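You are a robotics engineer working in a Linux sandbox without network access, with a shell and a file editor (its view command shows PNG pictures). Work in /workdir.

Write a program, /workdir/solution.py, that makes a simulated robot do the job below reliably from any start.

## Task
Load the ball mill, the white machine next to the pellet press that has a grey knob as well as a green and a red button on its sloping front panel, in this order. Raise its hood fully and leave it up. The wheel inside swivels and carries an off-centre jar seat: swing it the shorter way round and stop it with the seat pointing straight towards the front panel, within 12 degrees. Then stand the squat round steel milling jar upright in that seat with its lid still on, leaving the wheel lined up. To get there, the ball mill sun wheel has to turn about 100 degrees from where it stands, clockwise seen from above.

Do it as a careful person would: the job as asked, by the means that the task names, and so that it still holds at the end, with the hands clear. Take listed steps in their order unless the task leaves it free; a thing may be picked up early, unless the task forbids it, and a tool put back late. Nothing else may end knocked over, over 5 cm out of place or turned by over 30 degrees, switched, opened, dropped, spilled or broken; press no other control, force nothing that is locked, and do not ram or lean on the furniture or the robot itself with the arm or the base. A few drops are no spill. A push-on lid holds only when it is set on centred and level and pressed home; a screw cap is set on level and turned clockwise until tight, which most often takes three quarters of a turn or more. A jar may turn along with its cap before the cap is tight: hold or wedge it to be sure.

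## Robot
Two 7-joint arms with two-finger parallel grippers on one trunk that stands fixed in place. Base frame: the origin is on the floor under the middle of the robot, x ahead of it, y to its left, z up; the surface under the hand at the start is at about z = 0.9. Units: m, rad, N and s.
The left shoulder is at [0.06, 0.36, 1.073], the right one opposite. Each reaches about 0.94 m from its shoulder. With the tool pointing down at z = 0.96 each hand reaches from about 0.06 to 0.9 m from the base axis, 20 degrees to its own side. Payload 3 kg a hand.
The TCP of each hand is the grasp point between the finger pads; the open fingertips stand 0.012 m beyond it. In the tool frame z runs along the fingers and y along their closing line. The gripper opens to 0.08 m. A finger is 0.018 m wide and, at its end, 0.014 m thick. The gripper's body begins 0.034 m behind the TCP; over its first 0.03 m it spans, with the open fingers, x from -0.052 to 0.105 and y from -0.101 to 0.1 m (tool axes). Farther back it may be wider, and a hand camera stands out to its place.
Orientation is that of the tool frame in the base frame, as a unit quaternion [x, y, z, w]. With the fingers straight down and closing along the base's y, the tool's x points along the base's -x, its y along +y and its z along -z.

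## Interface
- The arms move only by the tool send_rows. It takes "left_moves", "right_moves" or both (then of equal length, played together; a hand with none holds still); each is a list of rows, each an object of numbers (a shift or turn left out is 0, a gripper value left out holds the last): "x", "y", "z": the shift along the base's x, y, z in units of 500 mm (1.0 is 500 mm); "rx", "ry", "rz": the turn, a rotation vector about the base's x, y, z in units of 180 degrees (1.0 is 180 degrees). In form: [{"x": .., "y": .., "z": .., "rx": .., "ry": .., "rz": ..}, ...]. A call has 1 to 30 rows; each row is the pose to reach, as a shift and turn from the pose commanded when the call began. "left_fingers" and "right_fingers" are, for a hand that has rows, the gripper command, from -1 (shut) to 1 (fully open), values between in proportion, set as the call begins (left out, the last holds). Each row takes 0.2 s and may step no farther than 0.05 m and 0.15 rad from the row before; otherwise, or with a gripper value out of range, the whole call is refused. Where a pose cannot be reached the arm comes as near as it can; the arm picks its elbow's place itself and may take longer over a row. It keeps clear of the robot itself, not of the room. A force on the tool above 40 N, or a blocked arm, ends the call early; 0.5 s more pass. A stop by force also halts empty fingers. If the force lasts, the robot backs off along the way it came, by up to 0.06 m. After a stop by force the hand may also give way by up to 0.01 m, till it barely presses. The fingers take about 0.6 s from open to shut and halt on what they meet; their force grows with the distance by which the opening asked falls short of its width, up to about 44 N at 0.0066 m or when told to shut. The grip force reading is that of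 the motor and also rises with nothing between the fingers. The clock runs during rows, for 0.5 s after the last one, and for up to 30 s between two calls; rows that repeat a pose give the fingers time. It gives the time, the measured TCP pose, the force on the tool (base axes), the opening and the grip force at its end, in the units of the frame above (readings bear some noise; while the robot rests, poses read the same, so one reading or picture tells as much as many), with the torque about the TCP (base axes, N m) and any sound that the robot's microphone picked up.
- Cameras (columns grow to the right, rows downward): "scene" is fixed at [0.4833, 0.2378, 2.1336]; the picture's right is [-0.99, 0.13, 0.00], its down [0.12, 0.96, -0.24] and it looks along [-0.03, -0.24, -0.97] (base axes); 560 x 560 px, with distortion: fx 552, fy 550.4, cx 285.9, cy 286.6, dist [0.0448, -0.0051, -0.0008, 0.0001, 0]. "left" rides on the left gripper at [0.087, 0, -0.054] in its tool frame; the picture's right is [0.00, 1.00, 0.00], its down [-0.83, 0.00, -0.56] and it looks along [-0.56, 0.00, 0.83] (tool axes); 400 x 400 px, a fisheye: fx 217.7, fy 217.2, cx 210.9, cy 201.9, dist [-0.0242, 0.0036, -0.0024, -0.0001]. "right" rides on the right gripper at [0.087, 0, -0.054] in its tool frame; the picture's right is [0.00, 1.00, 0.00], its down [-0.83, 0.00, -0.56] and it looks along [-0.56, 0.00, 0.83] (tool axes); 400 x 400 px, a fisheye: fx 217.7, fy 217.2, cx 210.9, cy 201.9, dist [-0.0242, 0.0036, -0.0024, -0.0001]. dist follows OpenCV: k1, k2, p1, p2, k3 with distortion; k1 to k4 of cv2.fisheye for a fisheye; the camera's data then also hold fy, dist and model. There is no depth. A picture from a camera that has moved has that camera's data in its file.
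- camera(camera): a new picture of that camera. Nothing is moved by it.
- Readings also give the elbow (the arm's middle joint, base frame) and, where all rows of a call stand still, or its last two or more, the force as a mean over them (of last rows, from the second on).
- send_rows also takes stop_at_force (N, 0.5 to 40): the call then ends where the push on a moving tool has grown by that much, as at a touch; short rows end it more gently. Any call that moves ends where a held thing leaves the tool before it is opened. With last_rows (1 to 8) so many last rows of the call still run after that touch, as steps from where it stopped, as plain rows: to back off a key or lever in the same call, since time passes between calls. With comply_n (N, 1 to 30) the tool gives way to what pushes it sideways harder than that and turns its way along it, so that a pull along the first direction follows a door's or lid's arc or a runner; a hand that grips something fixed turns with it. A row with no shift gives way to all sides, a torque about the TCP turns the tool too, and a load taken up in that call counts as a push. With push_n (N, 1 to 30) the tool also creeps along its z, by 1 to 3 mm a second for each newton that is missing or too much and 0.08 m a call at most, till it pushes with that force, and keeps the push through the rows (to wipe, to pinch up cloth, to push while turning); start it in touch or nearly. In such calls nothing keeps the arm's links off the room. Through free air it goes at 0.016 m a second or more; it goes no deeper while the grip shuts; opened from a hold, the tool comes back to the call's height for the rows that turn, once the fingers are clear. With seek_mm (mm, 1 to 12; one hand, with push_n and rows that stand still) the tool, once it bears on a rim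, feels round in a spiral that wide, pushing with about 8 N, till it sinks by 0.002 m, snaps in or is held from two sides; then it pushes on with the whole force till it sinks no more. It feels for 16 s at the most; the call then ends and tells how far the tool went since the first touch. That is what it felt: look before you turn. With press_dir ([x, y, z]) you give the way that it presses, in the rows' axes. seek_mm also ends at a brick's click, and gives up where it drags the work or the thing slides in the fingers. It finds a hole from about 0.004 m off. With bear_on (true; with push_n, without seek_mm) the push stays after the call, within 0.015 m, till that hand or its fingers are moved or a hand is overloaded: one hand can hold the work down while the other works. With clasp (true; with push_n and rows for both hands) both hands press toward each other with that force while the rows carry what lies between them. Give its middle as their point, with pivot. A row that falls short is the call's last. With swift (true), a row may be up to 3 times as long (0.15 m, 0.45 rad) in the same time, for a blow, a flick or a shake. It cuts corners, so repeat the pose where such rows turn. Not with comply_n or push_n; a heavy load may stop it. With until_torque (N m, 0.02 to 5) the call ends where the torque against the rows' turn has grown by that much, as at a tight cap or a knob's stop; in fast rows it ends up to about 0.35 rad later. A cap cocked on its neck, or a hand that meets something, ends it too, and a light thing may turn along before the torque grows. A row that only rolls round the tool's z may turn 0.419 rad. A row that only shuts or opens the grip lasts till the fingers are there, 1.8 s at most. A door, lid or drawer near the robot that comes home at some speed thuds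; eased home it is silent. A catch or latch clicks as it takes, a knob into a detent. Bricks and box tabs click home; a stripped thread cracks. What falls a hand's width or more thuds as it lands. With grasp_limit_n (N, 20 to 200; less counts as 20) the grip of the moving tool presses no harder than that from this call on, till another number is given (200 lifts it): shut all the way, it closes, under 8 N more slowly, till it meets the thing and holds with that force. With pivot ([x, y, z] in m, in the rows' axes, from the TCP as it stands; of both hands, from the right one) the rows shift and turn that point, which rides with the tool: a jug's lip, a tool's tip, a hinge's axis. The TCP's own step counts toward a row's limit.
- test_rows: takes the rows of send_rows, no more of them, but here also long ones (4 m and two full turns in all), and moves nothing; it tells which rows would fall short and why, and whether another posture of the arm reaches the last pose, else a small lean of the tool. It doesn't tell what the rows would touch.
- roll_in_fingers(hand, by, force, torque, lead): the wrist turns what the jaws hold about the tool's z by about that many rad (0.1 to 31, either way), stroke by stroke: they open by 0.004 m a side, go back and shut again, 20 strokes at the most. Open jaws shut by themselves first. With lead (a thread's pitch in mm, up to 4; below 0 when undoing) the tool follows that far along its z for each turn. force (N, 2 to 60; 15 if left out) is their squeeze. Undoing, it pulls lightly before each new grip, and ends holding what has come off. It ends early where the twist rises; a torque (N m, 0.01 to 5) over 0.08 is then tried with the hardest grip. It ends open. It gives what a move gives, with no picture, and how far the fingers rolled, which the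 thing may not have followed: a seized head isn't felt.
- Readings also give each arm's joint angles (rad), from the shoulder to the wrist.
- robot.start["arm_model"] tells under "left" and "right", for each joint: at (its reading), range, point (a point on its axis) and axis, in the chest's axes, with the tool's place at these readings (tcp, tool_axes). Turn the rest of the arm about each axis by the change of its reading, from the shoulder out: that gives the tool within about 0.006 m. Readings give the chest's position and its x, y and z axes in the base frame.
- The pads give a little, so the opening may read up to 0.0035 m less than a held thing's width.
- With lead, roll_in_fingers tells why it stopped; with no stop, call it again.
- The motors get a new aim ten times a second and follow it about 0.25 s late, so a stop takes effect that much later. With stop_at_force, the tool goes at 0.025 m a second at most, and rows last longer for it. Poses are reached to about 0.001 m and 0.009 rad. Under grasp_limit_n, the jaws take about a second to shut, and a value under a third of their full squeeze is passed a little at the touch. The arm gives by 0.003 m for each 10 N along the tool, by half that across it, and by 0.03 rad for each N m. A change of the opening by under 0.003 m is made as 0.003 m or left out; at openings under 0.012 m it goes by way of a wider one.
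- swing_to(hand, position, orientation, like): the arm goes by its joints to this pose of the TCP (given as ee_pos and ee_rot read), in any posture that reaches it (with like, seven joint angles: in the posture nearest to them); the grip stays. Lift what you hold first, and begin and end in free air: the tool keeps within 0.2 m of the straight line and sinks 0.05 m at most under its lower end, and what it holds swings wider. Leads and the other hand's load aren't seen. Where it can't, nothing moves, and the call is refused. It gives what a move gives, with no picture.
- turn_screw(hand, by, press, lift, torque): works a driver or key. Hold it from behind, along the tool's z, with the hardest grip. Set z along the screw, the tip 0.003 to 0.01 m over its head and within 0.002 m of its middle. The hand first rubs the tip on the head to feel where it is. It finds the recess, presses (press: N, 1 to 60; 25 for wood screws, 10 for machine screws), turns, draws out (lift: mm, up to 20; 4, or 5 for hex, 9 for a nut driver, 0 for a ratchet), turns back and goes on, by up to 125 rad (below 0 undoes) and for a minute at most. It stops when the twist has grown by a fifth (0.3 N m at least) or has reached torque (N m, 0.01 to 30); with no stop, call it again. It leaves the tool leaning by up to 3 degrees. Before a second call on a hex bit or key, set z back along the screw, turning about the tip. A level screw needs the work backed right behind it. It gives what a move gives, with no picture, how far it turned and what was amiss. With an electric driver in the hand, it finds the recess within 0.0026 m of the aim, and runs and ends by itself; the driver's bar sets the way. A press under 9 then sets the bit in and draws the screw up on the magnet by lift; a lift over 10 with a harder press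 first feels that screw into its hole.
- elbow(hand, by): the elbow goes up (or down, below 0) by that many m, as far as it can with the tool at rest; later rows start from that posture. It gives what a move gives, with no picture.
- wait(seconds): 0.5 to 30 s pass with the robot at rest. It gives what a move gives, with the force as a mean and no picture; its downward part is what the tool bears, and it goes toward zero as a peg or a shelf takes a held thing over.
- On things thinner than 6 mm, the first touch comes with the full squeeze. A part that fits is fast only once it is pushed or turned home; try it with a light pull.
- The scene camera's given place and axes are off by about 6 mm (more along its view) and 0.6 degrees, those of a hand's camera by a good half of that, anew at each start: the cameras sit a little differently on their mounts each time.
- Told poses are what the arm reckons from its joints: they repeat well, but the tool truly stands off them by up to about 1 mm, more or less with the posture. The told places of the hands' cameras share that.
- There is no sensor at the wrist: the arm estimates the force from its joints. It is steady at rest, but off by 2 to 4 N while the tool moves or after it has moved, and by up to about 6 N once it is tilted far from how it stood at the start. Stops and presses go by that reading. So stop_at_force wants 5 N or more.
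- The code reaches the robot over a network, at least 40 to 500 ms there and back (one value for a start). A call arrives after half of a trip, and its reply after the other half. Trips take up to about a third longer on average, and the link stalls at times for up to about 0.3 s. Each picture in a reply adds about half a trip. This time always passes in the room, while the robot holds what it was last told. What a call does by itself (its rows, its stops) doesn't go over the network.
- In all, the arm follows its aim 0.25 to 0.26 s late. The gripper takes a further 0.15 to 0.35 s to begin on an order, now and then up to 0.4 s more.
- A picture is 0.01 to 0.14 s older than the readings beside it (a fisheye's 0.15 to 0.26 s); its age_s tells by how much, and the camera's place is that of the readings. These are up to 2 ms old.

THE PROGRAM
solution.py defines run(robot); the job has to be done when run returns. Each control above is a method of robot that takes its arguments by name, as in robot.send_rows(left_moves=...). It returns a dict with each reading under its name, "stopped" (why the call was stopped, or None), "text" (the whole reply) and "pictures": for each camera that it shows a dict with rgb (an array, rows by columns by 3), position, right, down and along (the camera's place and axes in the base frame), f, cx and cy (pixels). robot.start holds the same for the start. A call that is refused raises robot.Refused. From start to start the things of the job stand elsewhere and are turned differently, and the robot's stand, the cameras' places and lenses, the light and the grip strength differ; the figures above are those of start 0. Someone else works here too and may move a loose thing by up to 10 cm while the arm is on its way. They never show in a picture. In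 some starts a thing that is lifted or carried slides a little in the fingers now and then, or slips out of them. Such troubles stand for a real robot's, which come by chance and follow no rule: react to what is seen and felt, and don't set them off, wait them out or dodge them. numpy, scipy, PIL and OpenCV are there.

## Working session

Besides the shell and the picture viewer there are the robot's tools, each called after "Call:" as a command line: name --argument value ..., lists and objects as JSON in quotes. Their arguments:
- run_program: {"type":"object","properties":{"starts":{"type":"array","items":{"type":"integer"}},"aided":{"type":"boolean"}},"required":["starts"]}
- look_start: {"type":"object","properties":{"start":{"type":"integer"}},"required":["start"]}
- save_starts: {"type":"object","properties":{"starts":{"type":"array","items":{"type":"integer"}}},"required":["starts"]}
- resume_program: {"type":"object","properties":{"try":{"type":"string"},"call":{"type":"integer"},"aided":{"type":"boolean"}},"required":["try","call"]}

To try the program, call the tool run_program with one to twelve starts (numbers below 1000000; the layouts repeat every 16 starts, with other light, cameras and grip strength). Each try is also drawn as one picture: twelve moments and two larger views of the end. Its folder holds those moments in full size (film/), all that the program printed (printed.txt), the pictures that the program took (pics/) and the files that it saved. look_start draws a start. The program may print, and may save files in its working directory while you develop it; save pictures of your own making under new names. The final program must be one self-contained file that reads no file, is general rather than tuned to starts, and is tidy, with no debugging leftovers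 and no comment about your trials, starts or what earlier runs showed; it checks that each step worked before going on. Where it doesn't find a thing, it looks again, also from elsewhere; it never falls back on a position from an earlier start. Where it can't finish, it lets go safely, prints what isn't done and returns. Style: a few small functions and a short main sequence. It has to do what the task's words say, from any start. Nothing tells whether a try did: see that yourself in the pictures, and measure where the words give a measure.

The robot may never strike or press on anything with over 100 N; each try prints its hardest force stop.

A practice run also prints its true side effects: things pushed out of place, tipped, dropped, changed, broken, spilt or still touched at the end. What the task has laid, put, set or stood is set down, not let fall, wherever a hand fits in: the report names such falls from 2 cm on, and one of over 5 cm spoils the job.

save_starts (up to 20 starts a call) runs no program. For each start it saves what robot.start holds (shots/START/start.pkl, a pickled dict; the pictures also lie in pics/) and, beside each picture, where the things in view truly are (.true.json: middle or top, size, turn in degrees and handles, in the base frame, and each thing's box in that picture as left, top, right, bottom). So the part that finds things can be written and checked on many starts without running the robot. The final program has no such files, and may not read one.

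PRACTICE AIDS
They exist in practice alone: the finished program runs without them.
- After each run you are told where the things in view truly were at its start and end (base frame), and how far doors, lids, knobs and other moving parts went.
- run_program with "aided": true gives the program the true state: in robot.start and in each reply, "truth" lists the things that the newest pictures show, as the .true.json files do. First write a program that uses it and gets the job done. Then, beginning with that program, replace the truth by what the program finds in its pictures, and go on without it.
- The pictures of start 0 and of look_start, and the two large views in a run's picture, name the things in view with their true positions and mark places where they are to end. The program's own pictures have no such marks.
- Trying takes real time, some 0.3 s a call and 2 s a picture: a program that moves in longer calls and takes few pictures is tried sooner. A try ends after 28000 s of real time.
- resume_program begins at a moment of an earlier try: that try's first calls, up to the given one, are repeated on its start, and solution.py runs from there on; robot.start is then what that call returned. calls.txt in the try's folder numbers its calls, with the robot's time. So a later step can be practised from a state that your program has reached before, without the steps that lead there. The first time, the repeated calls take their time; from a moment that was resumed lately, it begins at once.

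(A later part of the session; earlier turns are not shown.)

Call:
run_program --starts '[27,22,44,45,46,49,50,52,55,57]' --aided true

```text
start 27: the program ran to its end; ended at 271 s after 143 calls; force stops 0; side effects: none; picture: runs/035_start27/film.png
truly, at the start (base frame, m): ball mill hood middle [0.664, 0.18, 1.164], turned to -0.0 degrees (shut 0.0, open 100.0); ball mill sun wheel middle [0.66, 0.182, 1.086], turned to 100.0 degrees (shut 0.0, open 360.0); milling jar middle [0.434, -0.08, 0.926], turned -90.0 degrees; ball mill jar seat top [0.672, 0.111, 1.09], turned 10.0 degrees; pellet press pump lever middle [0.611, 0.589, 1.185], turned to -0.0 degrees (shut 0.0, open 38.0); sealed slurry tube cap middle [0.504, -0.345, 1.012], turned -90.0 degrees; sealed slurry tube cap middle [0.504, -0.295, 1.012], turned -90.0 degrees; sealed slurry tube cap middle [0.504, -0.245, 1.012], turned -90.0 degrees; ball mill power switch middle [0.41, 0.33, 1.026], turned to -0.0 degrees (shut 0.0, open 36.0); bench centrifuge power switch middle [0.504, -0.57, 1.046], turned to -0.0 degrees (shut 0.0, open 36.0); ball mill speed knob middle [0.413, 0.24, 1.02], turned to 0.0 degrees (shut 0.0, open 180.0); sealed slurry tube middle [0.504, -0.295, 0.955], turned -90.0 degrees; sealed slurry tube middle [0.504, -0.245, 0.955], turned -90.0 degrees; roller mixer front roller middle [0.732, -0.302, 0.97], turned to 0.0 degrees (shut 0.0, open 360.0); tube rack middle [0.504, -0.32, 0.925], turned -90.0 degrees; roller mixer rear roller middle [0.768, -0.302, 0.97], turned to 0.0 degrees (shut 0.0, open 360.0)
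truly, at the end (base frame, m): ball mill hood middle [0.962, 0.18, 1.296], turned to 100.0 degrees (shut 0.0, open 100.0); ball mill sun wheel middle [0.662, 0.18, 1.086], turned to 0.2 degrees (shut 0.0, open 360.0); milling jar middle [0.588, 0.178, 1.117], turned -66.0 degrees; ball mill jar seat top [0.59, 0.18, 1.09], turned -90.0 degrees; pellet press pump lever middle [0.611, 0.589, 1.185], turned to -0.0 degrees (shut 0.0, open 38.0); pellet press guard door middle [0.544, 0.753, 1.143], turned to 0.0 degrees (shut 0.0, open 110.0); bench centrifuge power switch middle [0.504, -0.57, 1.046], turned to -0.0 degrees (shut 0.0, open 36.0)
truly, parts that move: ball mill hood turns from 0 (shut) to 100 (open) degrees: -0 at the start, -0 to 100 on the way, 100 at the end; ball mill sun wheel turns from 0 (shut) to 360 (open) degrees: 100 at the start, 0.2 to 100 on the way, 0.2 at the end; pellet press pump lever turns from 0 (shut) to 38 (open) degrees: -0 at the start, -0 to -0 on the way, -0 at the end; ball mill power switch turns from 0 (shut) to 36 (open) degrees: -0 at the start, -0 to -0 on the way, -0 at the end; bench centrifuge power switch turns from 0 (shut) to 36 (open) degrees: -0 at the start, -0 to -0 on the way, -0 at the end; ball mill speed knob turns from 0 (shut) to 180 (open) degrees: 0 at the start, 0 to 0 on the way, 0 at the end; roller mixer front roller turns from 0 (shut) to 360 (open) degrees: 0 at the start, 0 to 0 on the way, 0 at the end; roller mixer rear roller turns from 0 (shut) to 360 (open) degrees: 0 at the start, 0 to 0 on the way, 0 at the end

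start 22: the program ran to its end; ended at 267 s after 141 calls; force stops 0; side effects: none; picture: runs/035_start22/film.png
truly, at the start (base frame, m): ball mill hood middle [0.714, 0.08, 1.164], turned to -0.0 degrees (shut 0.0, open 100.0); ball mill sun wheel middle [0.71, 0.082, 1.086], turned to 100.0 degrees (shut 0.0, open 360.0); milling jar middle [0.499, -0.18, 0.926], turned -90.0 degrees; ball mill jar seat top [0.722, 0.011, 1.09], turned 10.0 degrees; pellet press pump lever middle [0.661, 0.489, 1.185], turned to -0.0 degrees (shut 0.0, open 38.0); sealed slurry tube cap middle [0.569, -0.345, 1.012], turned -90.0 degrees; sealed slurry tube cap middle [0.569, -0.395, 1.012], turned -90.0 degrees; sealed slurry tube cap middle [0.569, -0.445, 1.012], turned -90.0 degrees; ball mill power switch middle [0.46, 0.23, 1.026], turned to -0.0 degrees (shut 0.0, open 36.0); pellet press guard door middle [0.594, 0.653, 1.143], turned to 0.0 degrees (shut 0.0, open 110.0); sealed slurry tube middle [0.569, -0.345, 0.955], turned -90.0 degrees; sealed slurry tube middle [0.569, -0.395, 0.955], turned -90.0 degrees; sealed slurry tube middle [0.569, -0.445, 0.955], turned -90.0 degrees; roller mixer motor switch middle [0.699, -0.265, 0.967], turned to -0.0 degrees (shut 0.0, open 36.0); ball mill speed knob middle [0.463, 0.14, 1.02], turned to 0.0 degrees (shut 0.0, open 180.0); tube rack middle [0.569, -0.42, 0.925], turned -90.0 degrees
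truly, at the end (base frame, m): ball mill hood middle [1.012, 0.08, 1.296], turned to 100.0 degrees (shut 0.0, open 100.0); ball mill sun wheel middle [0.712, 0.08, 1.086], turned to 1.8 degrees (shut 0.0, open 360.0); milling jar middle [0.64, 0.08, 1.117], turned -101.0 degrees; ball mill jar seat top [0.64, 0.078, 1.09], turned -88.0 degrees; pellet press guard door middle [0.594, 0.653, 1.143], turned to 0.0 degrees (shut 0.0, open 110.0); pellet press pump lever middle [0.661, 0.489, 1.185], turned to -0.0 degrees (shut 0.0, open 38.0)
truly, parts that move: ball mill hood turns from 0 (shut) to 100 (open) degrees: -0 at the start, -0 to 100 on the way, 100 at the end; ball mill sun wheel turns from 0 (shut) to 360 (open) degrees: 100 at the start, 1.8 to 100 on the way, 1.8 at the end; pellet press pump lever turns from 0 (shut) to 38 (open) degrees: -0 at the start, -0 to -0 on the way, -0 at the end; ball mill power switch turns from 0 (shut) to 36 (open) degrees: -0 at the start, -0 to -0 on the way, -0 at the end; pellet press guard door turns from 0 (shut) to 110 (open) degrees: 0 at the start, 0 to 0 on the way, 0 at the end; roller mixer motor switch turns from 0 (shut) to 36 (open) degrees: -0 at the start, -0 to -0 on the way, -0 at the end; ball mill speed knob turns from 0 (shut) to 180 (open) degrees: 0 at the start, 0 to 0 on the way, 0 at the end; roller mixer front roller turns from 0 (shut) to 360 (open) degrees: 0 at the start, 0 to 0 on the way, 0 at the end

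start 44: the program ran to its end; ended at 191 s after 100 calls; force stops 0; side effects: none; picture: runs/035_start44/film.png
truly, at the start (base frame, m): ball mill hood middle [0.664, 0.08, 1.164], turned to -0.0 degrees (shut 0.0, open 100.0); ball mill sun wheel middle [0.66, 0.082, 1.086], turned to 100.0 degrees (shut 0.0, open 360.0); milling jar middle [0.401, -0.18, 0.926], turned -90.0 degrees; ball mill jar seat top [0.672, 0.011, 1.09], turned 10.0 degrees; pellet press pump lever middle [0.611, 0.489, 1.185], turned to -0.0 degrees (shut 0.0, open 38.0); sealed slurry tube cap middle [0.471, -0.345, 1.012], turned -90.0 degrees; sealed slurry tube cap middle [0.471, -0.395, 1.012], turned -90.0 degrees; sealed slurry tube cap middle [0.471, -0.445, 1.012], turned -90.0 degrees; pellet press guard door middle [0.544, 0.653, 1.143], turned to 0.0 degrees (shut 0.0, open 110.0); ball mill power switch middle [0.41, 0.23, 1.026], turned to -0.0 degrees (shut 0.0, open 36.0); roller mixer motor switch middle [0.649, -0.265, 0.967], turned to -0.0 degrees (shut 0.0, open 36.0); sealed slurry tube middle [0.471, -0.345, 0.955], turned -90.0 degrees; sealed slurry tube middle [0.471, -0.395, 0.955], turned -90.0 degrees; roller mixer front roller middle [0.732, -0.402, 0.97], turned to 0.0 degrees (shut 0.0, open 360.0); sealed slurry tube middle [0.471, -0.445, 0.955], turned -90.0 degrees; roller mixer rear roller middle [0.768, -0.402, 0.97], turned to 0.0 degrees (shut 0.0, open 360.0)
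truly, at the end (base frame, m): ball mill hood middle [0.962, 0.08, 1.296], turned to 100.0 degrees (shut 0.0, open 100.0); ball mill sun wheel middle [0.662, 0.08, 1.086], turned to 0.8 degrees (shut 0.0, open 360.0); milling jar middle [0.59, 0.08, 1.117], turned -103.0 degrees; ball mill jar seat top [0.59, 0.079, 1.09], turned -89.0 degrees; pellet press guard door middle [0.544, 0.653, 1.143], turned to 0.0 degrees (shut 0.0, open 110.0); pellet press pump lever middle [0.611, 0.489, 1.185], turned to -0.0 degrees (shut 0.0, open 38.0); bench centrifuge power switch middle [0.504, -0.67, 1.046], turned to -0.0 degrees (shut 0.0, open 36.0)
truly, parts that move: ball mill hood turns from 0 (shut) to 100 (open) degrees: -0 at the start, -0 to 100 on the way, 100 at the end; ball mill sun wheel turns from 0 (shut) to 360 (open) degrees: 100 at the start, 0.8 to 100 on the way, 0.8 at the end; pellet press pump lever turns from 0 (shut) to 38 (open) degrees: -0 at the start, -0 to -0 on the way, -0 at the end; pellet press guard door turns from 0 (shut) to 110 (open) degrees: 0 at the start, 0 to 0 on the way, 0 at the end; ball mill power switch turns from 0 (shut) to 36 (open) degrees: -0 at the start, -0 to -0 on the way, -0 at the end; roller mixer motor switch turns from 0 (shut) to 36 (open) degrees: -0 at the start, -0 to -0 on the way, -0 at the end; roller mixer front roller turns from 0 (shut) to 360 (open) degrees: 0 at the start, 0 to 0 on the way, 0 at the end; roller mixer rear roller turns from 0 (shut) to 360 (open) degrees: 0 at the start, 0 to 0 on the way, 0 at the end

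start 45: the program ran to its end; ended at 186 s after 100 calls; force stops 0; side effects: none; picture: runs/035_start45/film.png
truly, at the start (base frame, m): ball mill hood middle [0.614, 0.13, 1.164], turned to -0.0 degrees (shut 0.0, open 100.0); ball mill sun wheel middle [0.61, 0.132, 1.086], turned to 100.0 degrees (shut 0.0, open 360.0); milling jar middle [0.348, -0.13, 0.926], turned -90.0 degrees; ball mill jar seat top [0.622, 0.061, 1.09], turned 10.0 degrees; pellet press pump lever middle [0.561, 0.539, 1.185], turned to -0.0 degrees (shut 0.0, open 38.0); sealed slurry tube cap middle [0.418, -0.345, 1.012], turned -90.0 degrees; sealed slurry tube cap middle [0.418, -0.395, 1.012], turned -90.0 degrees; sealed slurry tube cap middle [0.418, -0.295, 1.012], turned -90.0 degrees; roller mixer front roller middle [0.682, -0.352, 0.97], turned to 0.0 degrees (shut 0.0, open 360.0); ball mill power switch middle [0.36, 0.28, 1.026], turned to -0.0 degrees (shut 0.0, open 36.0); roller mixer rear roller middle [0.718, -0.352, 0.97], turned to 0.0 degrees (shut 0.0, open 360.0); roller mixer motor switch middle [0.599, -0.215, 0.967], turned to -0.0 degrees (shut 0.0, open 36.0); sealed slurry tube middle [0.418, -0.345, 0.955], turned -90.0 degrees; sealed slurry tube middle [0.418, -0.395, 0.955], turned -90.0 degrees; bench centrifuge power switch middle [0.454, -0.62, 1.046], turned to -0.0 degrees (shut 0.0, open 36.0); roller mixer middle [0.699, -0.32, 0.955], turned -90.0 degrees
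truly, at the end (base frame, m): ball mill hood middle [0.912, 0.13, 1.296], turned to 100.0 degrees (shut 0.0, open 100.0); ball mill sun wheel middle [0.612, 0.13, 1.086], turned to 1.4 degrees (shut 0.0, open 360.0); milling jar middle [0.538, 0.128, 1.117], turned -96.0 degrees; ball mill jar seat top [0.54, 0.128, 1.09], turned -89.0 degrees; pellet press pump lever middle [0.561, 0.539, 1.185], turned to -0.0 degrees (shut 0.0, open 38.0); pellet press guard door middle [0.494, 0.703, 1.143], turned to 0.0 degrees (shut 0.0, open 110.0); bench centrifuge power switch middle [0.454, -0.62, 1.046], turned to -0.0 degrees (shut 0.0, open 36.0)
truly, parts that move: ball mill hood turns from 0 (shut) to 100 (open) degrees: -0 at the start, -0 to 100 on the way, 100 at the end; ball mill sun wheel turns from 0 (shut) to 360 (open) degrees: 100 at the start, 1.4 to 100 on the way, 1.4 at the end; pellet press pump lever turns from 0 (shut) to 38 (open) degrees: -0 at the start, -0 to -0 on the way, -0 at the end; roller mixer front roller turns from 0 (shut) to 360 (open) degrees: 0 at the start, 0 to 0 on the way, 0 at the end; ball mill power switch turns from 0 (shut) to 36 (open) degrees: -0 at the start, -0 to -0 on the way, -0 at the end; roller mixer rear roller turns from 0 (shut) to 360 (open) degrees: 0 at the start, 0 to 0 on the way, 0 at the end; roller mixer motor switch turns from 0 (shut) to 36 (open) degrees: -0 at the start, -0 to -0 on the way, -0 at the end; bench centrifuge power switch turns from 0 (shut) to 36 (open) degrees: -0 at the start, -0 to -0 on the way, -0 at the end

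start 46: the program ran to its end; ended at 207 s after 90 calls; force stops 0; side effects: none; picture: runs/035_start46/film.png
truly, at the start (base frame, m): ball mill hood middle [0.664, 0.03, 1.164], turned to -0.0 degrees (shut 0.0, open 100.0); ball mill sun wheel middle [0.66, 0.032, 1.086], turned to 100.0 degrees (shut 0.0, open 360.0); milling jar middle [0.36, -0.323, 0.926], turned -90.0 degrees; ball mill jar seat top [0.672, -0.039, 1.09], turned 10.0 degrees; pellet press pump lever middle [0.611, 0.439, 1.185], turned to -0.0 degrees (shut 0.0, open 38.0); pellet press guard door middle [0.544, 0.603, 1.143], turned to 0.0 degrees (shut 0.0, open 110.0); roller mixer motor switch middle [0.649, -0.315, 0.967], turned to -0.0 degrees (shut 0.0, open 36.0); sealed slurry tube cap middle [0.43, -0.488, 1.012], turned -90.0 degrees; pellet press ram middle [0.65, 0.61, 1.05], slid to -0.0 (shut 0.0, open 0.025); ball mill power switch middle [0.41, 0.18, 1.026], turned to -0.0 degrees (shut 0.0, open 36.0); sealed slurry tube cap middle [0.43, -0.538, 1.012], turned -90.0 degrees; roller mixer front roller middle [0.732, -0.452, 0.97], turned to 0.0 degrees (shut 0.0, open 360.0); pellet press release valve middle [0.52, 0.54, 0.97], turned to -0.0 degrees (shut 0.0, open 180.0); sealed slurry tube cap middle [0.43, -0.588, 1.012], turned -90.0 degrees; roller mixer rear roller middle [0.768, -0.452, 0.97], turned to 0.0 degrees (shut 0.0, open 360.0); sealed slurry tube middle [0.43, -0.488, 0.955], turned -90.0 degrees
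truly, at the end (base frame, m): ball mill hood middle [0.962, 0.03, 1.296], turned to 100.0 degrees (shut 0.0, open 100.0); ball mill sun wheel middle [0.662, 0.03, 1.086], turned to 1.8 degrees (shut 0.0, open 360.0); milling jar middle [0.589, 0.026, 1.117], turned -58.0 degrees; ball mill jar seat top [0.59, 0.028, 1.09], turned -88.0 degrees; pellet press guard door middle [0.544, 0.603, 1.143], turned to 0.0 degrees (shut 0.0, open 110.0); pellet press pump lever middle [0.611, 0.439, 1.185], turned to -0.0 degrees (shut 0.0, open 38.0); sealed slurry tube cap middle [0.43, -0.538, 1.012], turned -90.0 degrees; sealed slurry tube cap middle [0.43, -0.588, 1.012], turned -90.0 degrees; sealed slurry tube cap middle [0.43, -0.488, 1.012], turned -90.0 degrees
truly, parts that move: ball mill hood turns from 0 (shut) to 100 (open) degrees: -0 at the start, -0 to 100 on the way, 100 at the end; ball mill sun wheel turns from 0 (shut) to 360 (open) degrees: 100 at the start, 1.8 to 100 on the way, 1.8 at the end; pellet press pump lever turns from 0 (shut) to 38 (open) degrees: -0 at the start, -0 to -0 on the way, -0 at the end; pellet press guard door turns from 0 (shut) to 110 (open) degrees: 0 at the start, 0 to 0 on the way, 0 at the end; roller mixer motor switch turns from 0 (shut) to 36 (open) degrees: -0 at the start, -0 to -0 on the way, -0 at the end; pellet press ram slides from 0 (shut) to 25 (open) mm: -0 at the start, -0 to -0 on the way, -0 at the end; ball mill power switch turns from 0 (shut) to 36 (open) degrees: -0 at the start, -0 to -0 on the way, -0 at the end; roller mixer front roller turns from 0 (shut) to 360 (open) degrees: 0 at the start, 0 to 0 on the way, 0 at the end

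start 49: the program ran to its end; ended at 205 s after 91 calls; force stops 0; side effects: none; picture: runs/035_start49/film.png
truly, at the start (base frame, m): ball mill hood middle [0.614, 0.13, 1.164], turned to -0.0 degrees (shut 0.0, open 100.0); ball mill sun wheel middle [0.61, 0.132, 1.086], turned to 100.0 degrees (shut 0.0, open 360.0); milling jar middle [0.249, -0.13, 0.926], turned -90.0 degrees; ball mill jar seat top [0.622, 0.061, 1.09], turned 10.0 degrees; pellet press pump lever middle [0.561, 0.539, 1.185], turned to -0.0 degrees (shut 0.0, open 38.0); roller mixer front roller middle [0.682, -0.352, 0.97], turned to 0.0 degrees (shut 0.0, open 360.0); ball mill power switch middle [0.36, 0.28, 1.026], turned to -0.0 degrees (shut 0.0, open 36.0); roller mixer rear roller middle [0.718, -0.352, 0.97], turned to 0.0 degrees (shut 0.0, open 360.0); roller mixer motor switch middle [0.599, -0.215, 0.967], turned to -0.0 degrees (shut 0.0, open 36.0); bench centrifuge power switch middle [0.454, -0.62, 1.046], turned to -0.0 degrees (shut 0.0, open 36.0); roller mixer middle [0.699, -0.32, 0.955], turned -90.0 degrees; pellet press guard door middle [0.494, 0.703, 1.143], turned to 0.0 degrees (shut 0.0, open 110.0); sealed slurry tube cap middle [0.319, -0.345, 1.012], turned -90.0 degrees; sealed slurry tube cap middle [0.319, -0.395, 1.012], turned -90.0 degrees; ball mill speed knob middle [0.363, 0.19, 1.02], turned to 0.0 degrees (shut 0.0, open 180.0); sealed slurry tube cap middle [0.319, -0.295, 1.012], turned -90.0 degrees
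truly, at the end (base frame, m): ball mill hood middle [0.912, 0.13, 1.296], turned to 100.0 degrees (shut 0.0, open 100.0); ball mill sun wheel middle [0.612, 0.13, 1.086], turned to 1.6 degrees (shut 0.0, open 360.0); milling jar middle [0.542, 0.129, 1.117], turned -26.0 degrees; ball mill jar seat top [0.54, 0.128, 1.09], turned -88.0 degrees; pellet press pump lever middle [0.561, 0.539, 1.185], turned to -0.0 degrees (shut 0.0, open 38.0); pellet press guard door middle [0.494, 0.703, 1.143], turned to 0.0 degrees (shut 0.0, open 110.0); bench centrifuge power switch middle [0.454, -0.62, 1.046], turned to -0.0 degrees (shut 0.0, open 36.0); sealed slurry tube cap middle [0.319, -0.395, 1.012], turned -90.0 degrees
truly, parts that move: ball mill hood turns from 0 (shut) to 100 (open) degrees: -0 at the start, -0 to 100 on the way, 100 at the end; ball mill sun wheel turns from 0 (shut) to 360 (open) degrees: 100 at the start, 1.6 to 100 on the way, 1.6 at the end; pellet press pump lever turns from 0 (shut) to 38 (open) degrees: -0 at the start, -0 to -0 on the way, -0 at the end; roller mixer front roller turns from 0 (shut) to 360 (open) degrees: 0 at the start, 0 to 0 on the way, 0 at the end; ball mill power switch turns from 0 (shut) to 36 (open) degrees: -0 at the start, -0 to -0 on the way, -0 at the end; roller mixer rear roller turns from 0 (shut) to 360 (open) degrees: 0 at the start, 0 to 0 on the way, 0 at the end; roller mixer motor switch turns from 0 (shut) to 36 (open) degrees: -0 at the start, -0 to -0 on the way, -0 at the end; bench centrifuge power switch turns from 0 (shut) to 36 (open) degrees: -0 at the start, -0 to -0 on the way, -0 at the end

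start 50: the program ran to its end; ended at 180 s after 91 calls; force stops 0; side effects: none; picture: runs/035_start50/film.png
truly, at the start (base frame, m): ball mill hood middle [0.614, 0.13, 1.164], turned to -0.0 degrees (shut 0.0, open 100.0); ball mill sun wheel middle [0.61, 0.132, 1.086], turned to 100.0 degrees (shut 0.0, open 360.0); milling jar middle [0.31, -0.227, 0.926], turned -90.0 degrees; ball mill jar seat top [0.622, 0.061, 1.09], turned 10.0 degrees; pellet press pump lever middle [0.561, 0.539, 1.185], turned to -0.0 degrees (shut 0.0, open 38.0); roller mixer front roller middle [0.682, -0.352, 0.97], turned to 0.0 degrees (shut 0.0, open 360.0); sealed slurry tube cap middle [0.38, -0.392, 1.012], turned -90.0 degrees; ball mill power switch middle [0.36, 0.28, 1.026], turned to -0.0 degrees (shut 0.0, open 36.0); sealed slurry tube cap middle [0.38, -0.442, 1.012], turned -90.0 degrees; roller mixer rear roller middle [0.718, -0.352, 0.97], turned to 0.0 degrees (shut 0.0, open 360.0); roller mixer motor switch middle [0.599, -0.215, 0.967], turned to -0.0 degrees (shut 0.0, open 36.0); sealed slurry tube cap middle [0.38, -0.492, 1.012], turned -90.0 degrees; bench centrifuge power switch middle [0.454, -0.62, 1.046], turned to -0.0 degrees (shut 0.0, open 36.0); roller mixer middle [0.699, -0.32, 0.955], turned -90.0 degrees; pellet press guard door middle [0.494, 0.703, 1.143], turned to 0.0 degrees (shut 0.0, open 110.0); ball mill speed knob middle [0.363, 0.19, 1.02], turned to 0.0 degrees (shut 0.0, open 180.0)
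truly, at the end (base frame, m): ball mill hood middle [0.912, 0.13, 1.296], turned to 100.0 degrees (shut 0.0, open 100.0); ball mill sun wheel middle [0.612, 0.13, 1.086], turned to 2.3 degrees (shut 0.0, open 360.0); milling jar middle [0.538, 0.128, 1.117], turned -49.0 degrees; ball mill jar seat top [0.54, 0.127, 1.09], turned -88.0 degrees; pellet press pump lever middle [0.561, 0.539, 1.185], turned to -0.0 degrees (shut 0.0, open 38.0); pellet press guard door middle [0.494, 0.703, 1.143], turned to 0.0 degrees (shut 0.0, open 110.0); bench centrifuge power switch middle [0.454, -0.62, 1.046], turned to -0.0 degrees (shut 0.0, open 36.0); sealed slurry tube cap middle [0.38, -0.492, 1.012], turned -90.0 degrees; sealed slurry tube cap middle [0.38, -0.442, 1.012], turned -90.0 degrees; sealed slurry tube cap middle [0.38, -0.392, 1.012], turned -90.0 degrees
truly, parts that move: ball mill hood turns from 0 (shut) to 100 (open) degrees: -0 at the start, -0 to 100 on the way, 100 at the end; ball mill sun wheel turns from 0 (shut) to 360 (open) degrees: 100 at the start, 2.3 to 100 on the way, 2.3 at the end; pellet press pump lever turns from 0 (shut) to 38 (open) degrees: -0 at the start, -0 to -0 on the way, -0 at the end; roller mixer front roller turns from 0 (shut) to 360 (open) degrees: 0 at the start, 0 to 0 on the way, 0 at the end; ball mill power switch turns from 0 (shut) to 36 (open) degrees: -0 at the start, -0 to -0 on the way, -0 at the end; roller mixer rear roller turns from 0 (shut) to 360 (open) degrees: 0 at the start, 0 to 0 on the way, 0 at the end; roller mixer motor switch turns from 0 (shut) to 36 (open) degrees: -0 at the start, -0 to -0 on the way, -0 at the end; bench centrifuge power switch turns from 0 (shut) to 36 (open) degrees: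 -0 at the start, -0 to -0 on the way, -0 at the end

start 52: the program ran to its end; ended at 192 s after 90 calls; force stops 0; side effects: none; picture: runs/035_start52/film.png
truly, at the start (base frame, m): ball mill hood middle [0.614, 0.13, 1.164], turned to -0.0 degrees (shut 0.0, open 100.0); ball mill sun wheel middle [0.61, 0.132, 1.086], turned to 100.0 degrees (shut 0.0, open 360.0); milling jar middle [0.31, -0.198, 0.926], turned -90.0 degrees; ball mill jar seat top [0.622, 0.061, 1.09], turned 10.0 degrees; pellet press pump lever middle [0.561, 0.539, 1.185], turned to -0.0 degrees (shut 0.0, open 38.0); sealed slurry tube cap middle [0.38, -0.363, 1.012], turned -90.0 degrees; roller mixer front roller middle [0.682, -0.352, 0.97], turned to 0.0 degrees (shut 0.0, open 360.0); sealed slurry tube cap middle [0.38, -0.413, 1.012], turned -90.0 degrees; ball mill power switch middle [0.36, 0.28, 1.026], turned to -0.0 degrees (shut 0.0, open 36.0); roller mixer rear roller middle [0.718, -0.352, 0.97], turned to 0.0 degrees (shut 0.0, open 360.0); sealed slurry tube cap middle [0.38, -0.463, 1.012], turned -90.0 degrees; roller mixer motor switch middle [0.599, -0.215, 0.967], turned to -0.0 degrees (shut 0.0, open 36.0); bench centrifuge power switch middle [0.454, -0.62, 1.046], turned to -0.0 degrees (shut 0.0, open 36.0); roller mixer middle [0.699, -0.32, 0.955], turned -90.0 degrees; pellet press guard door middle [0.494, 0.703, 1.143], turned to 0.0 degrees (shut 0.0, open 110.0); ball mill speed knob middle [0.363, 0.19, 1.02], turned to 0.0 degrees (shut 0.0, open 180.0)
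truly, at the end (base frame, m): ball mill hood middle [0.912, 0.13, 1.296], turned to 100.0 degrees (shut 0.0, open 100.0); ball mill sun wheel middle [0.612, 0.13, 1.086], turned to 4.3 degrees (shut 0.0, open 360.0); milling jar middle [0.541, 0.126, 1.117], turned -50.0 degrees; ball mill jar seat top [0.54, 0.125, 1.09], turned -86.0 degrees; pellet press pump lever middle [0.561, 0.539, 1.185], turned to -0.0 degrees (shut 0.0, open 38.0); pellet press guard door middle [0.494, 0.703, 1.143], turned to 0.0 degrees (shut 0.0, open 110.0); bench centrifuge power switch middle [0.454, -0.62, 1.046], turned to -0.0 degrees (shut 0.0, open 36.0); sealed slurry tube cap middle [0.38, -0.463, 1.012], turned -90.0 degrees; sealed slurry tube cap middle [0.38, -0.413, 1.012], turned -90.0 degrees
truly, parts that move: ball mill hood turns from 0 (shut) to 100 (open) degrees: -0 at the start, -0 to 100 on the way, 100 at the end; ball mill sun wheel turns from 0 (shut) to 360 (open) degrees: 100 at the start, 4.2 to 100 on the way, 4.3 at the end; pellet press pump lever turns from 0 (shut) to 38 (open) degrees: -0 at the start, -0 to -0 on the way, -0 at the end; roller mixer front roller turns from 0 (shut) to 360 (open) degrees: 0 at the start, 0 to 0 on the way, 0 at the end; ball mill power switch turns from 0 (shut) to 36 (open) degrees: -0 at the start, -0 to -0 on the way, -0 at the end; roller mixer rear roller turns from 0 (shut) to 360 (open) degrees: 0 at the start, 0 to 0 on the way, 0 at the end; roller mixer motor switch turns from 0 (shut) to 36 (open) degrees: -0 at the start, -0 to -0 on the way, -0 at the end; bench centrifuge power switch turns from 0 (shut) to 36 (open) degrees: -0 at the start, -0 to -0 on the way, -0 at the end

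start 55: the program ran to its end; ended at 176 s after 90 calls; force stops 0; side effects: none; picture: runs/035_start55/film.png
truly, at the start (base frame, m): ball mill hood middle [0.614, 0.13, 1.164], turned to -0.0 degrees (shut 0.0, open 100.0); ball mill sun wheel middle [0.61, 0.132, 1.086], turned to 100.0 degrees (shut 0.0, open 360.0); milling jar middle [0.31, -0.301, 0.926], turned -90.0 degrees; ball mill jar seat top [0.622, 0.061, 1.09], turned 10.0 degrees; pellet press pump lever middle [0.561, 0.539, 1.185], turned to -0.0 degrees (shut 0.0, open 38.0); roller mixer front roller middle [0.682, -0.352, 0.97], turned to 0.0 degrees (shut 0.0, open 360.0); ball mill power switch middle [0.36, 0.28, 1.026], turned to -0.0 degrees (shut 0.0, open 36.0); roller mixer rear roller middle [0.718, -0.352, 0.97], turned to 0.0 degrees (shut 0.0, open 360.0); sealed slurry tube cap middle [0.38, -0.466, 1.012], turned -90.0 degrees; roller mixer motor switch middle [0.599, -0.215, 0.967], turned to -0.0 degrees (shut 0.0, open 36.0); sealed slurry tube cap middle [0.38, -0.516, 1.012], turned -90.0 degrees; bench centrifuge power switch middle [0.454, -0.62, 1.046], turned to -0.0 degrees (shut 0.0, open 36.0); roller mixer middle [0.699, -0.32, 0.955], turned -90.0 degrees; pellet press guard door middle [0.494, 0.703, 1.143], turned to 0.0 degrees (shut 0.0, open 110.0); powder jar middle [0.797, -0.222, 1.595], turned -76.0 degrees; ball mill speed knob middle [0.363, 0.19, 1.02], turned to 0.0 degrees (shut 0.0, open 180.0)
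truly, at the end (base frame, m): ball mill hood middle [0.912, 0.13, 1.296], turned to 100.0 degrees (shut 0.0, open 100.0); ball mill sun wheel middle [0.612, 0.13, 1.086], turned to 1.6 degrees (shut 0.0, open 360.0); milling jar middle [0.541, 0.129, 1.116], turned -44.0 degrees; ball mill jar seat top [0.54, 0.128, 1.09], turned -88.0 degrees; pellet press pump lever middle [0.561, 0.539, 1.185], turned to -0.0 degrees (shut 0.0, open 38.0); bench centrifuge power switch middle [0.454, -0.62, 1.046], turned to -0.0 degrees (shut 0.0, open 36.0); sealed slurry tube cap middle [0.38, -0.516, 1.012], turned -90.0 degrees; sealed slurry tube cap middle [0.38, -0.566, 1.012], turned -90.0 degrees; sealed slurry tube cap middle [0.38, -0.466, 1.012], turned -90.0 degrees
truly, parts that move: ball mill hood turns from 0 (shut) to 100 (open) degrees: -0 at the start, -0 to 100 on the way, 100 at the end; ball mill sun wheel turns from 0 (shut) to 360 (open) degrees: 100 at the start, 1.3 to 100 on the way, 1.6 at the end; pellet press pump lever turns from 0 (shut) to 38 (open) degrees: -0 at the start, -0 to -0 on the way, -0 at the end; roller mixer front roller turns from 0 (shut) to 360 (open) degrees: 0 at the start, 0 to 0 on the way, 0 at the end; ball mill power switch turns from 0 (shut) to 36 (open) degrees: -0 at the start, -0 to -0 on the way, -0 at the end; roller mixer rear roller turns from 0 (shut) to 360 (open) degrees: 0 at the start, 0 to 0 on the way, 0 at the end; roller mixer motor switch turns from 0 (shut) to 36 (open) degrees: -0 at the start, -0 to -0 on the way, -0 at the end; bench centrifuge power switch turns from 0 (shut) to 36 (open) degrees: -0 at the start, -0 to -0 on the way, -0 at the end

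start 57: the program ran to its end; ended at 177 s after 91 calls; force stops 0; side effects: none; picture: runs/035_start57/film.png
truly, at the start (base frame, m): ball mill hood middle [0.664, 0.08, 1.164], turned to -0.0 degrees (shut 0.0, open 100.0); ball mill sun wheel middle [0.66, 0.082, 1.086], turned to 100.0 degrees (shut 0.0, open 360.0); milling jar middle [0.36, -0.23, 0.926], turned -90.0 degrees; ball mill jar seat top [0.672, 0.011, 1.09], turned 10.0 degrees; pellet press pump lever middle [0.611, 0.489, 1.185], turned to -0.0 degrees (shut 0.0, open 38.0); sealed slurry tube cap middle [0.43, -0.395, 1.012], turned -90.0 degrees; pellet press guard door middle [0.544, 0.653, 1.143], turned to 0.0 degrees (shut 0.0, open 110.0); sealed slurry tube cap middle [0.43, -0.445, 1.012], turned -90.0 degrees; ball mill power switch middle [0.41, 0.23, 1.026], turned to -0.0 degrees (shut 0.0, open 36.0); sealed slurry tube cap middle [0.43, -0.495, 1.012], turned -90.0 degrees; roller mixer motor switch middle [0.649, -0.265, 0.967], turned to -0.0 degrees (shut 0.0, open 36.0); roller mixer front roller middle [0.732, -0.402, 0.97], turned to 0.0 degrees (shut 0.0, open 360.0); sealed slurry tube middle [0.43, -0.395, 0.955], turned -90.0 degrees; sealed slurry tube middle [0.43, -0.445, 0.955], turned -90.0 degrees; roller mixer rear roller middle [0.768, -0.402, 0.97], turned to 0.0 degrees (shut 0.0, open 360.0); ball mill speed knob middle [0.413, 0.14, 1.02], turned to 0.0 degrees (shut 0.0, open 180.0)
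truly, at the end (base frame, m): ball mill hood middle [0.962, 0.08, 1.296], turned to 100.0 degrees (shut 0.0, open 100.0); ball mill sun wheel middle [0.662, 0.08, 1.086], turned to 1.8 degrees (shut 0.0, open 360.0); milling jar middle [0.592, 0.078, 1.117], turned -56.0 degrees; ball mill jar seat top [0.59, 0.078, 1.09], turned -88.0 degrees; pellet press guard door middle [0.544, 0.653, 1.143], turned to 0.0 degrees (shut 0.0, open 110.0); pellet press pump lever middle [0.611, 0.489, 1.185], turned to -0.0 degrees (shut 0.0, open 38.0); sealed slurry tube cap middle [0.43, -0.495, 1.012], turned -90.0 degrees; sealed slurry tube cap middle [0.43, -0.445, 1.012], turned -90.0 degrees; bench centrifuge power switch middle [0.504, -0.67, 1.046], turned to -0.0 degrees (shut 0.0, open 36.0)
truly, parts that move: ball mill hood turns from 0 (shut) to 100 (open) degrees: -0 at the start, -0 to 100 on the way, 100 at the end; ball mill sun wheel turns from 0 (shut) to 360 (open) degrees: 100 at the start, 1.7 to 100 on the way, 1.8 at the end; pellet press pump lever turns from 0 (shut) to 38 (open) degrees: -0 at the start, -0 to -0 on the way, -0 at the end; pellet press guard door turns from 0 (shut) to 110 (open) degrees: 0 at the start, 0 to 0 on the way, 0 at the end; ball mill power switch turns from 0 (shut) to 36 (open) degrees: -0 at the start, -0 to -0 on the way, -0 at the end; roller mixer motor switch turns from 0 (shut) to 36 (open) degrees: -0 at the start, -0 to -0 on the way, -0 at the end; roller mixer front roller turns from 0 (shut) to 360 (open) degrees: 0 at the start, 0 to 0 on the way, 0 at the end; roller mixer rear roller turns from 0 (shut) to 360 (open) degrees: 0 at the start, 0 to 0 on the way, 0 at the end
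```

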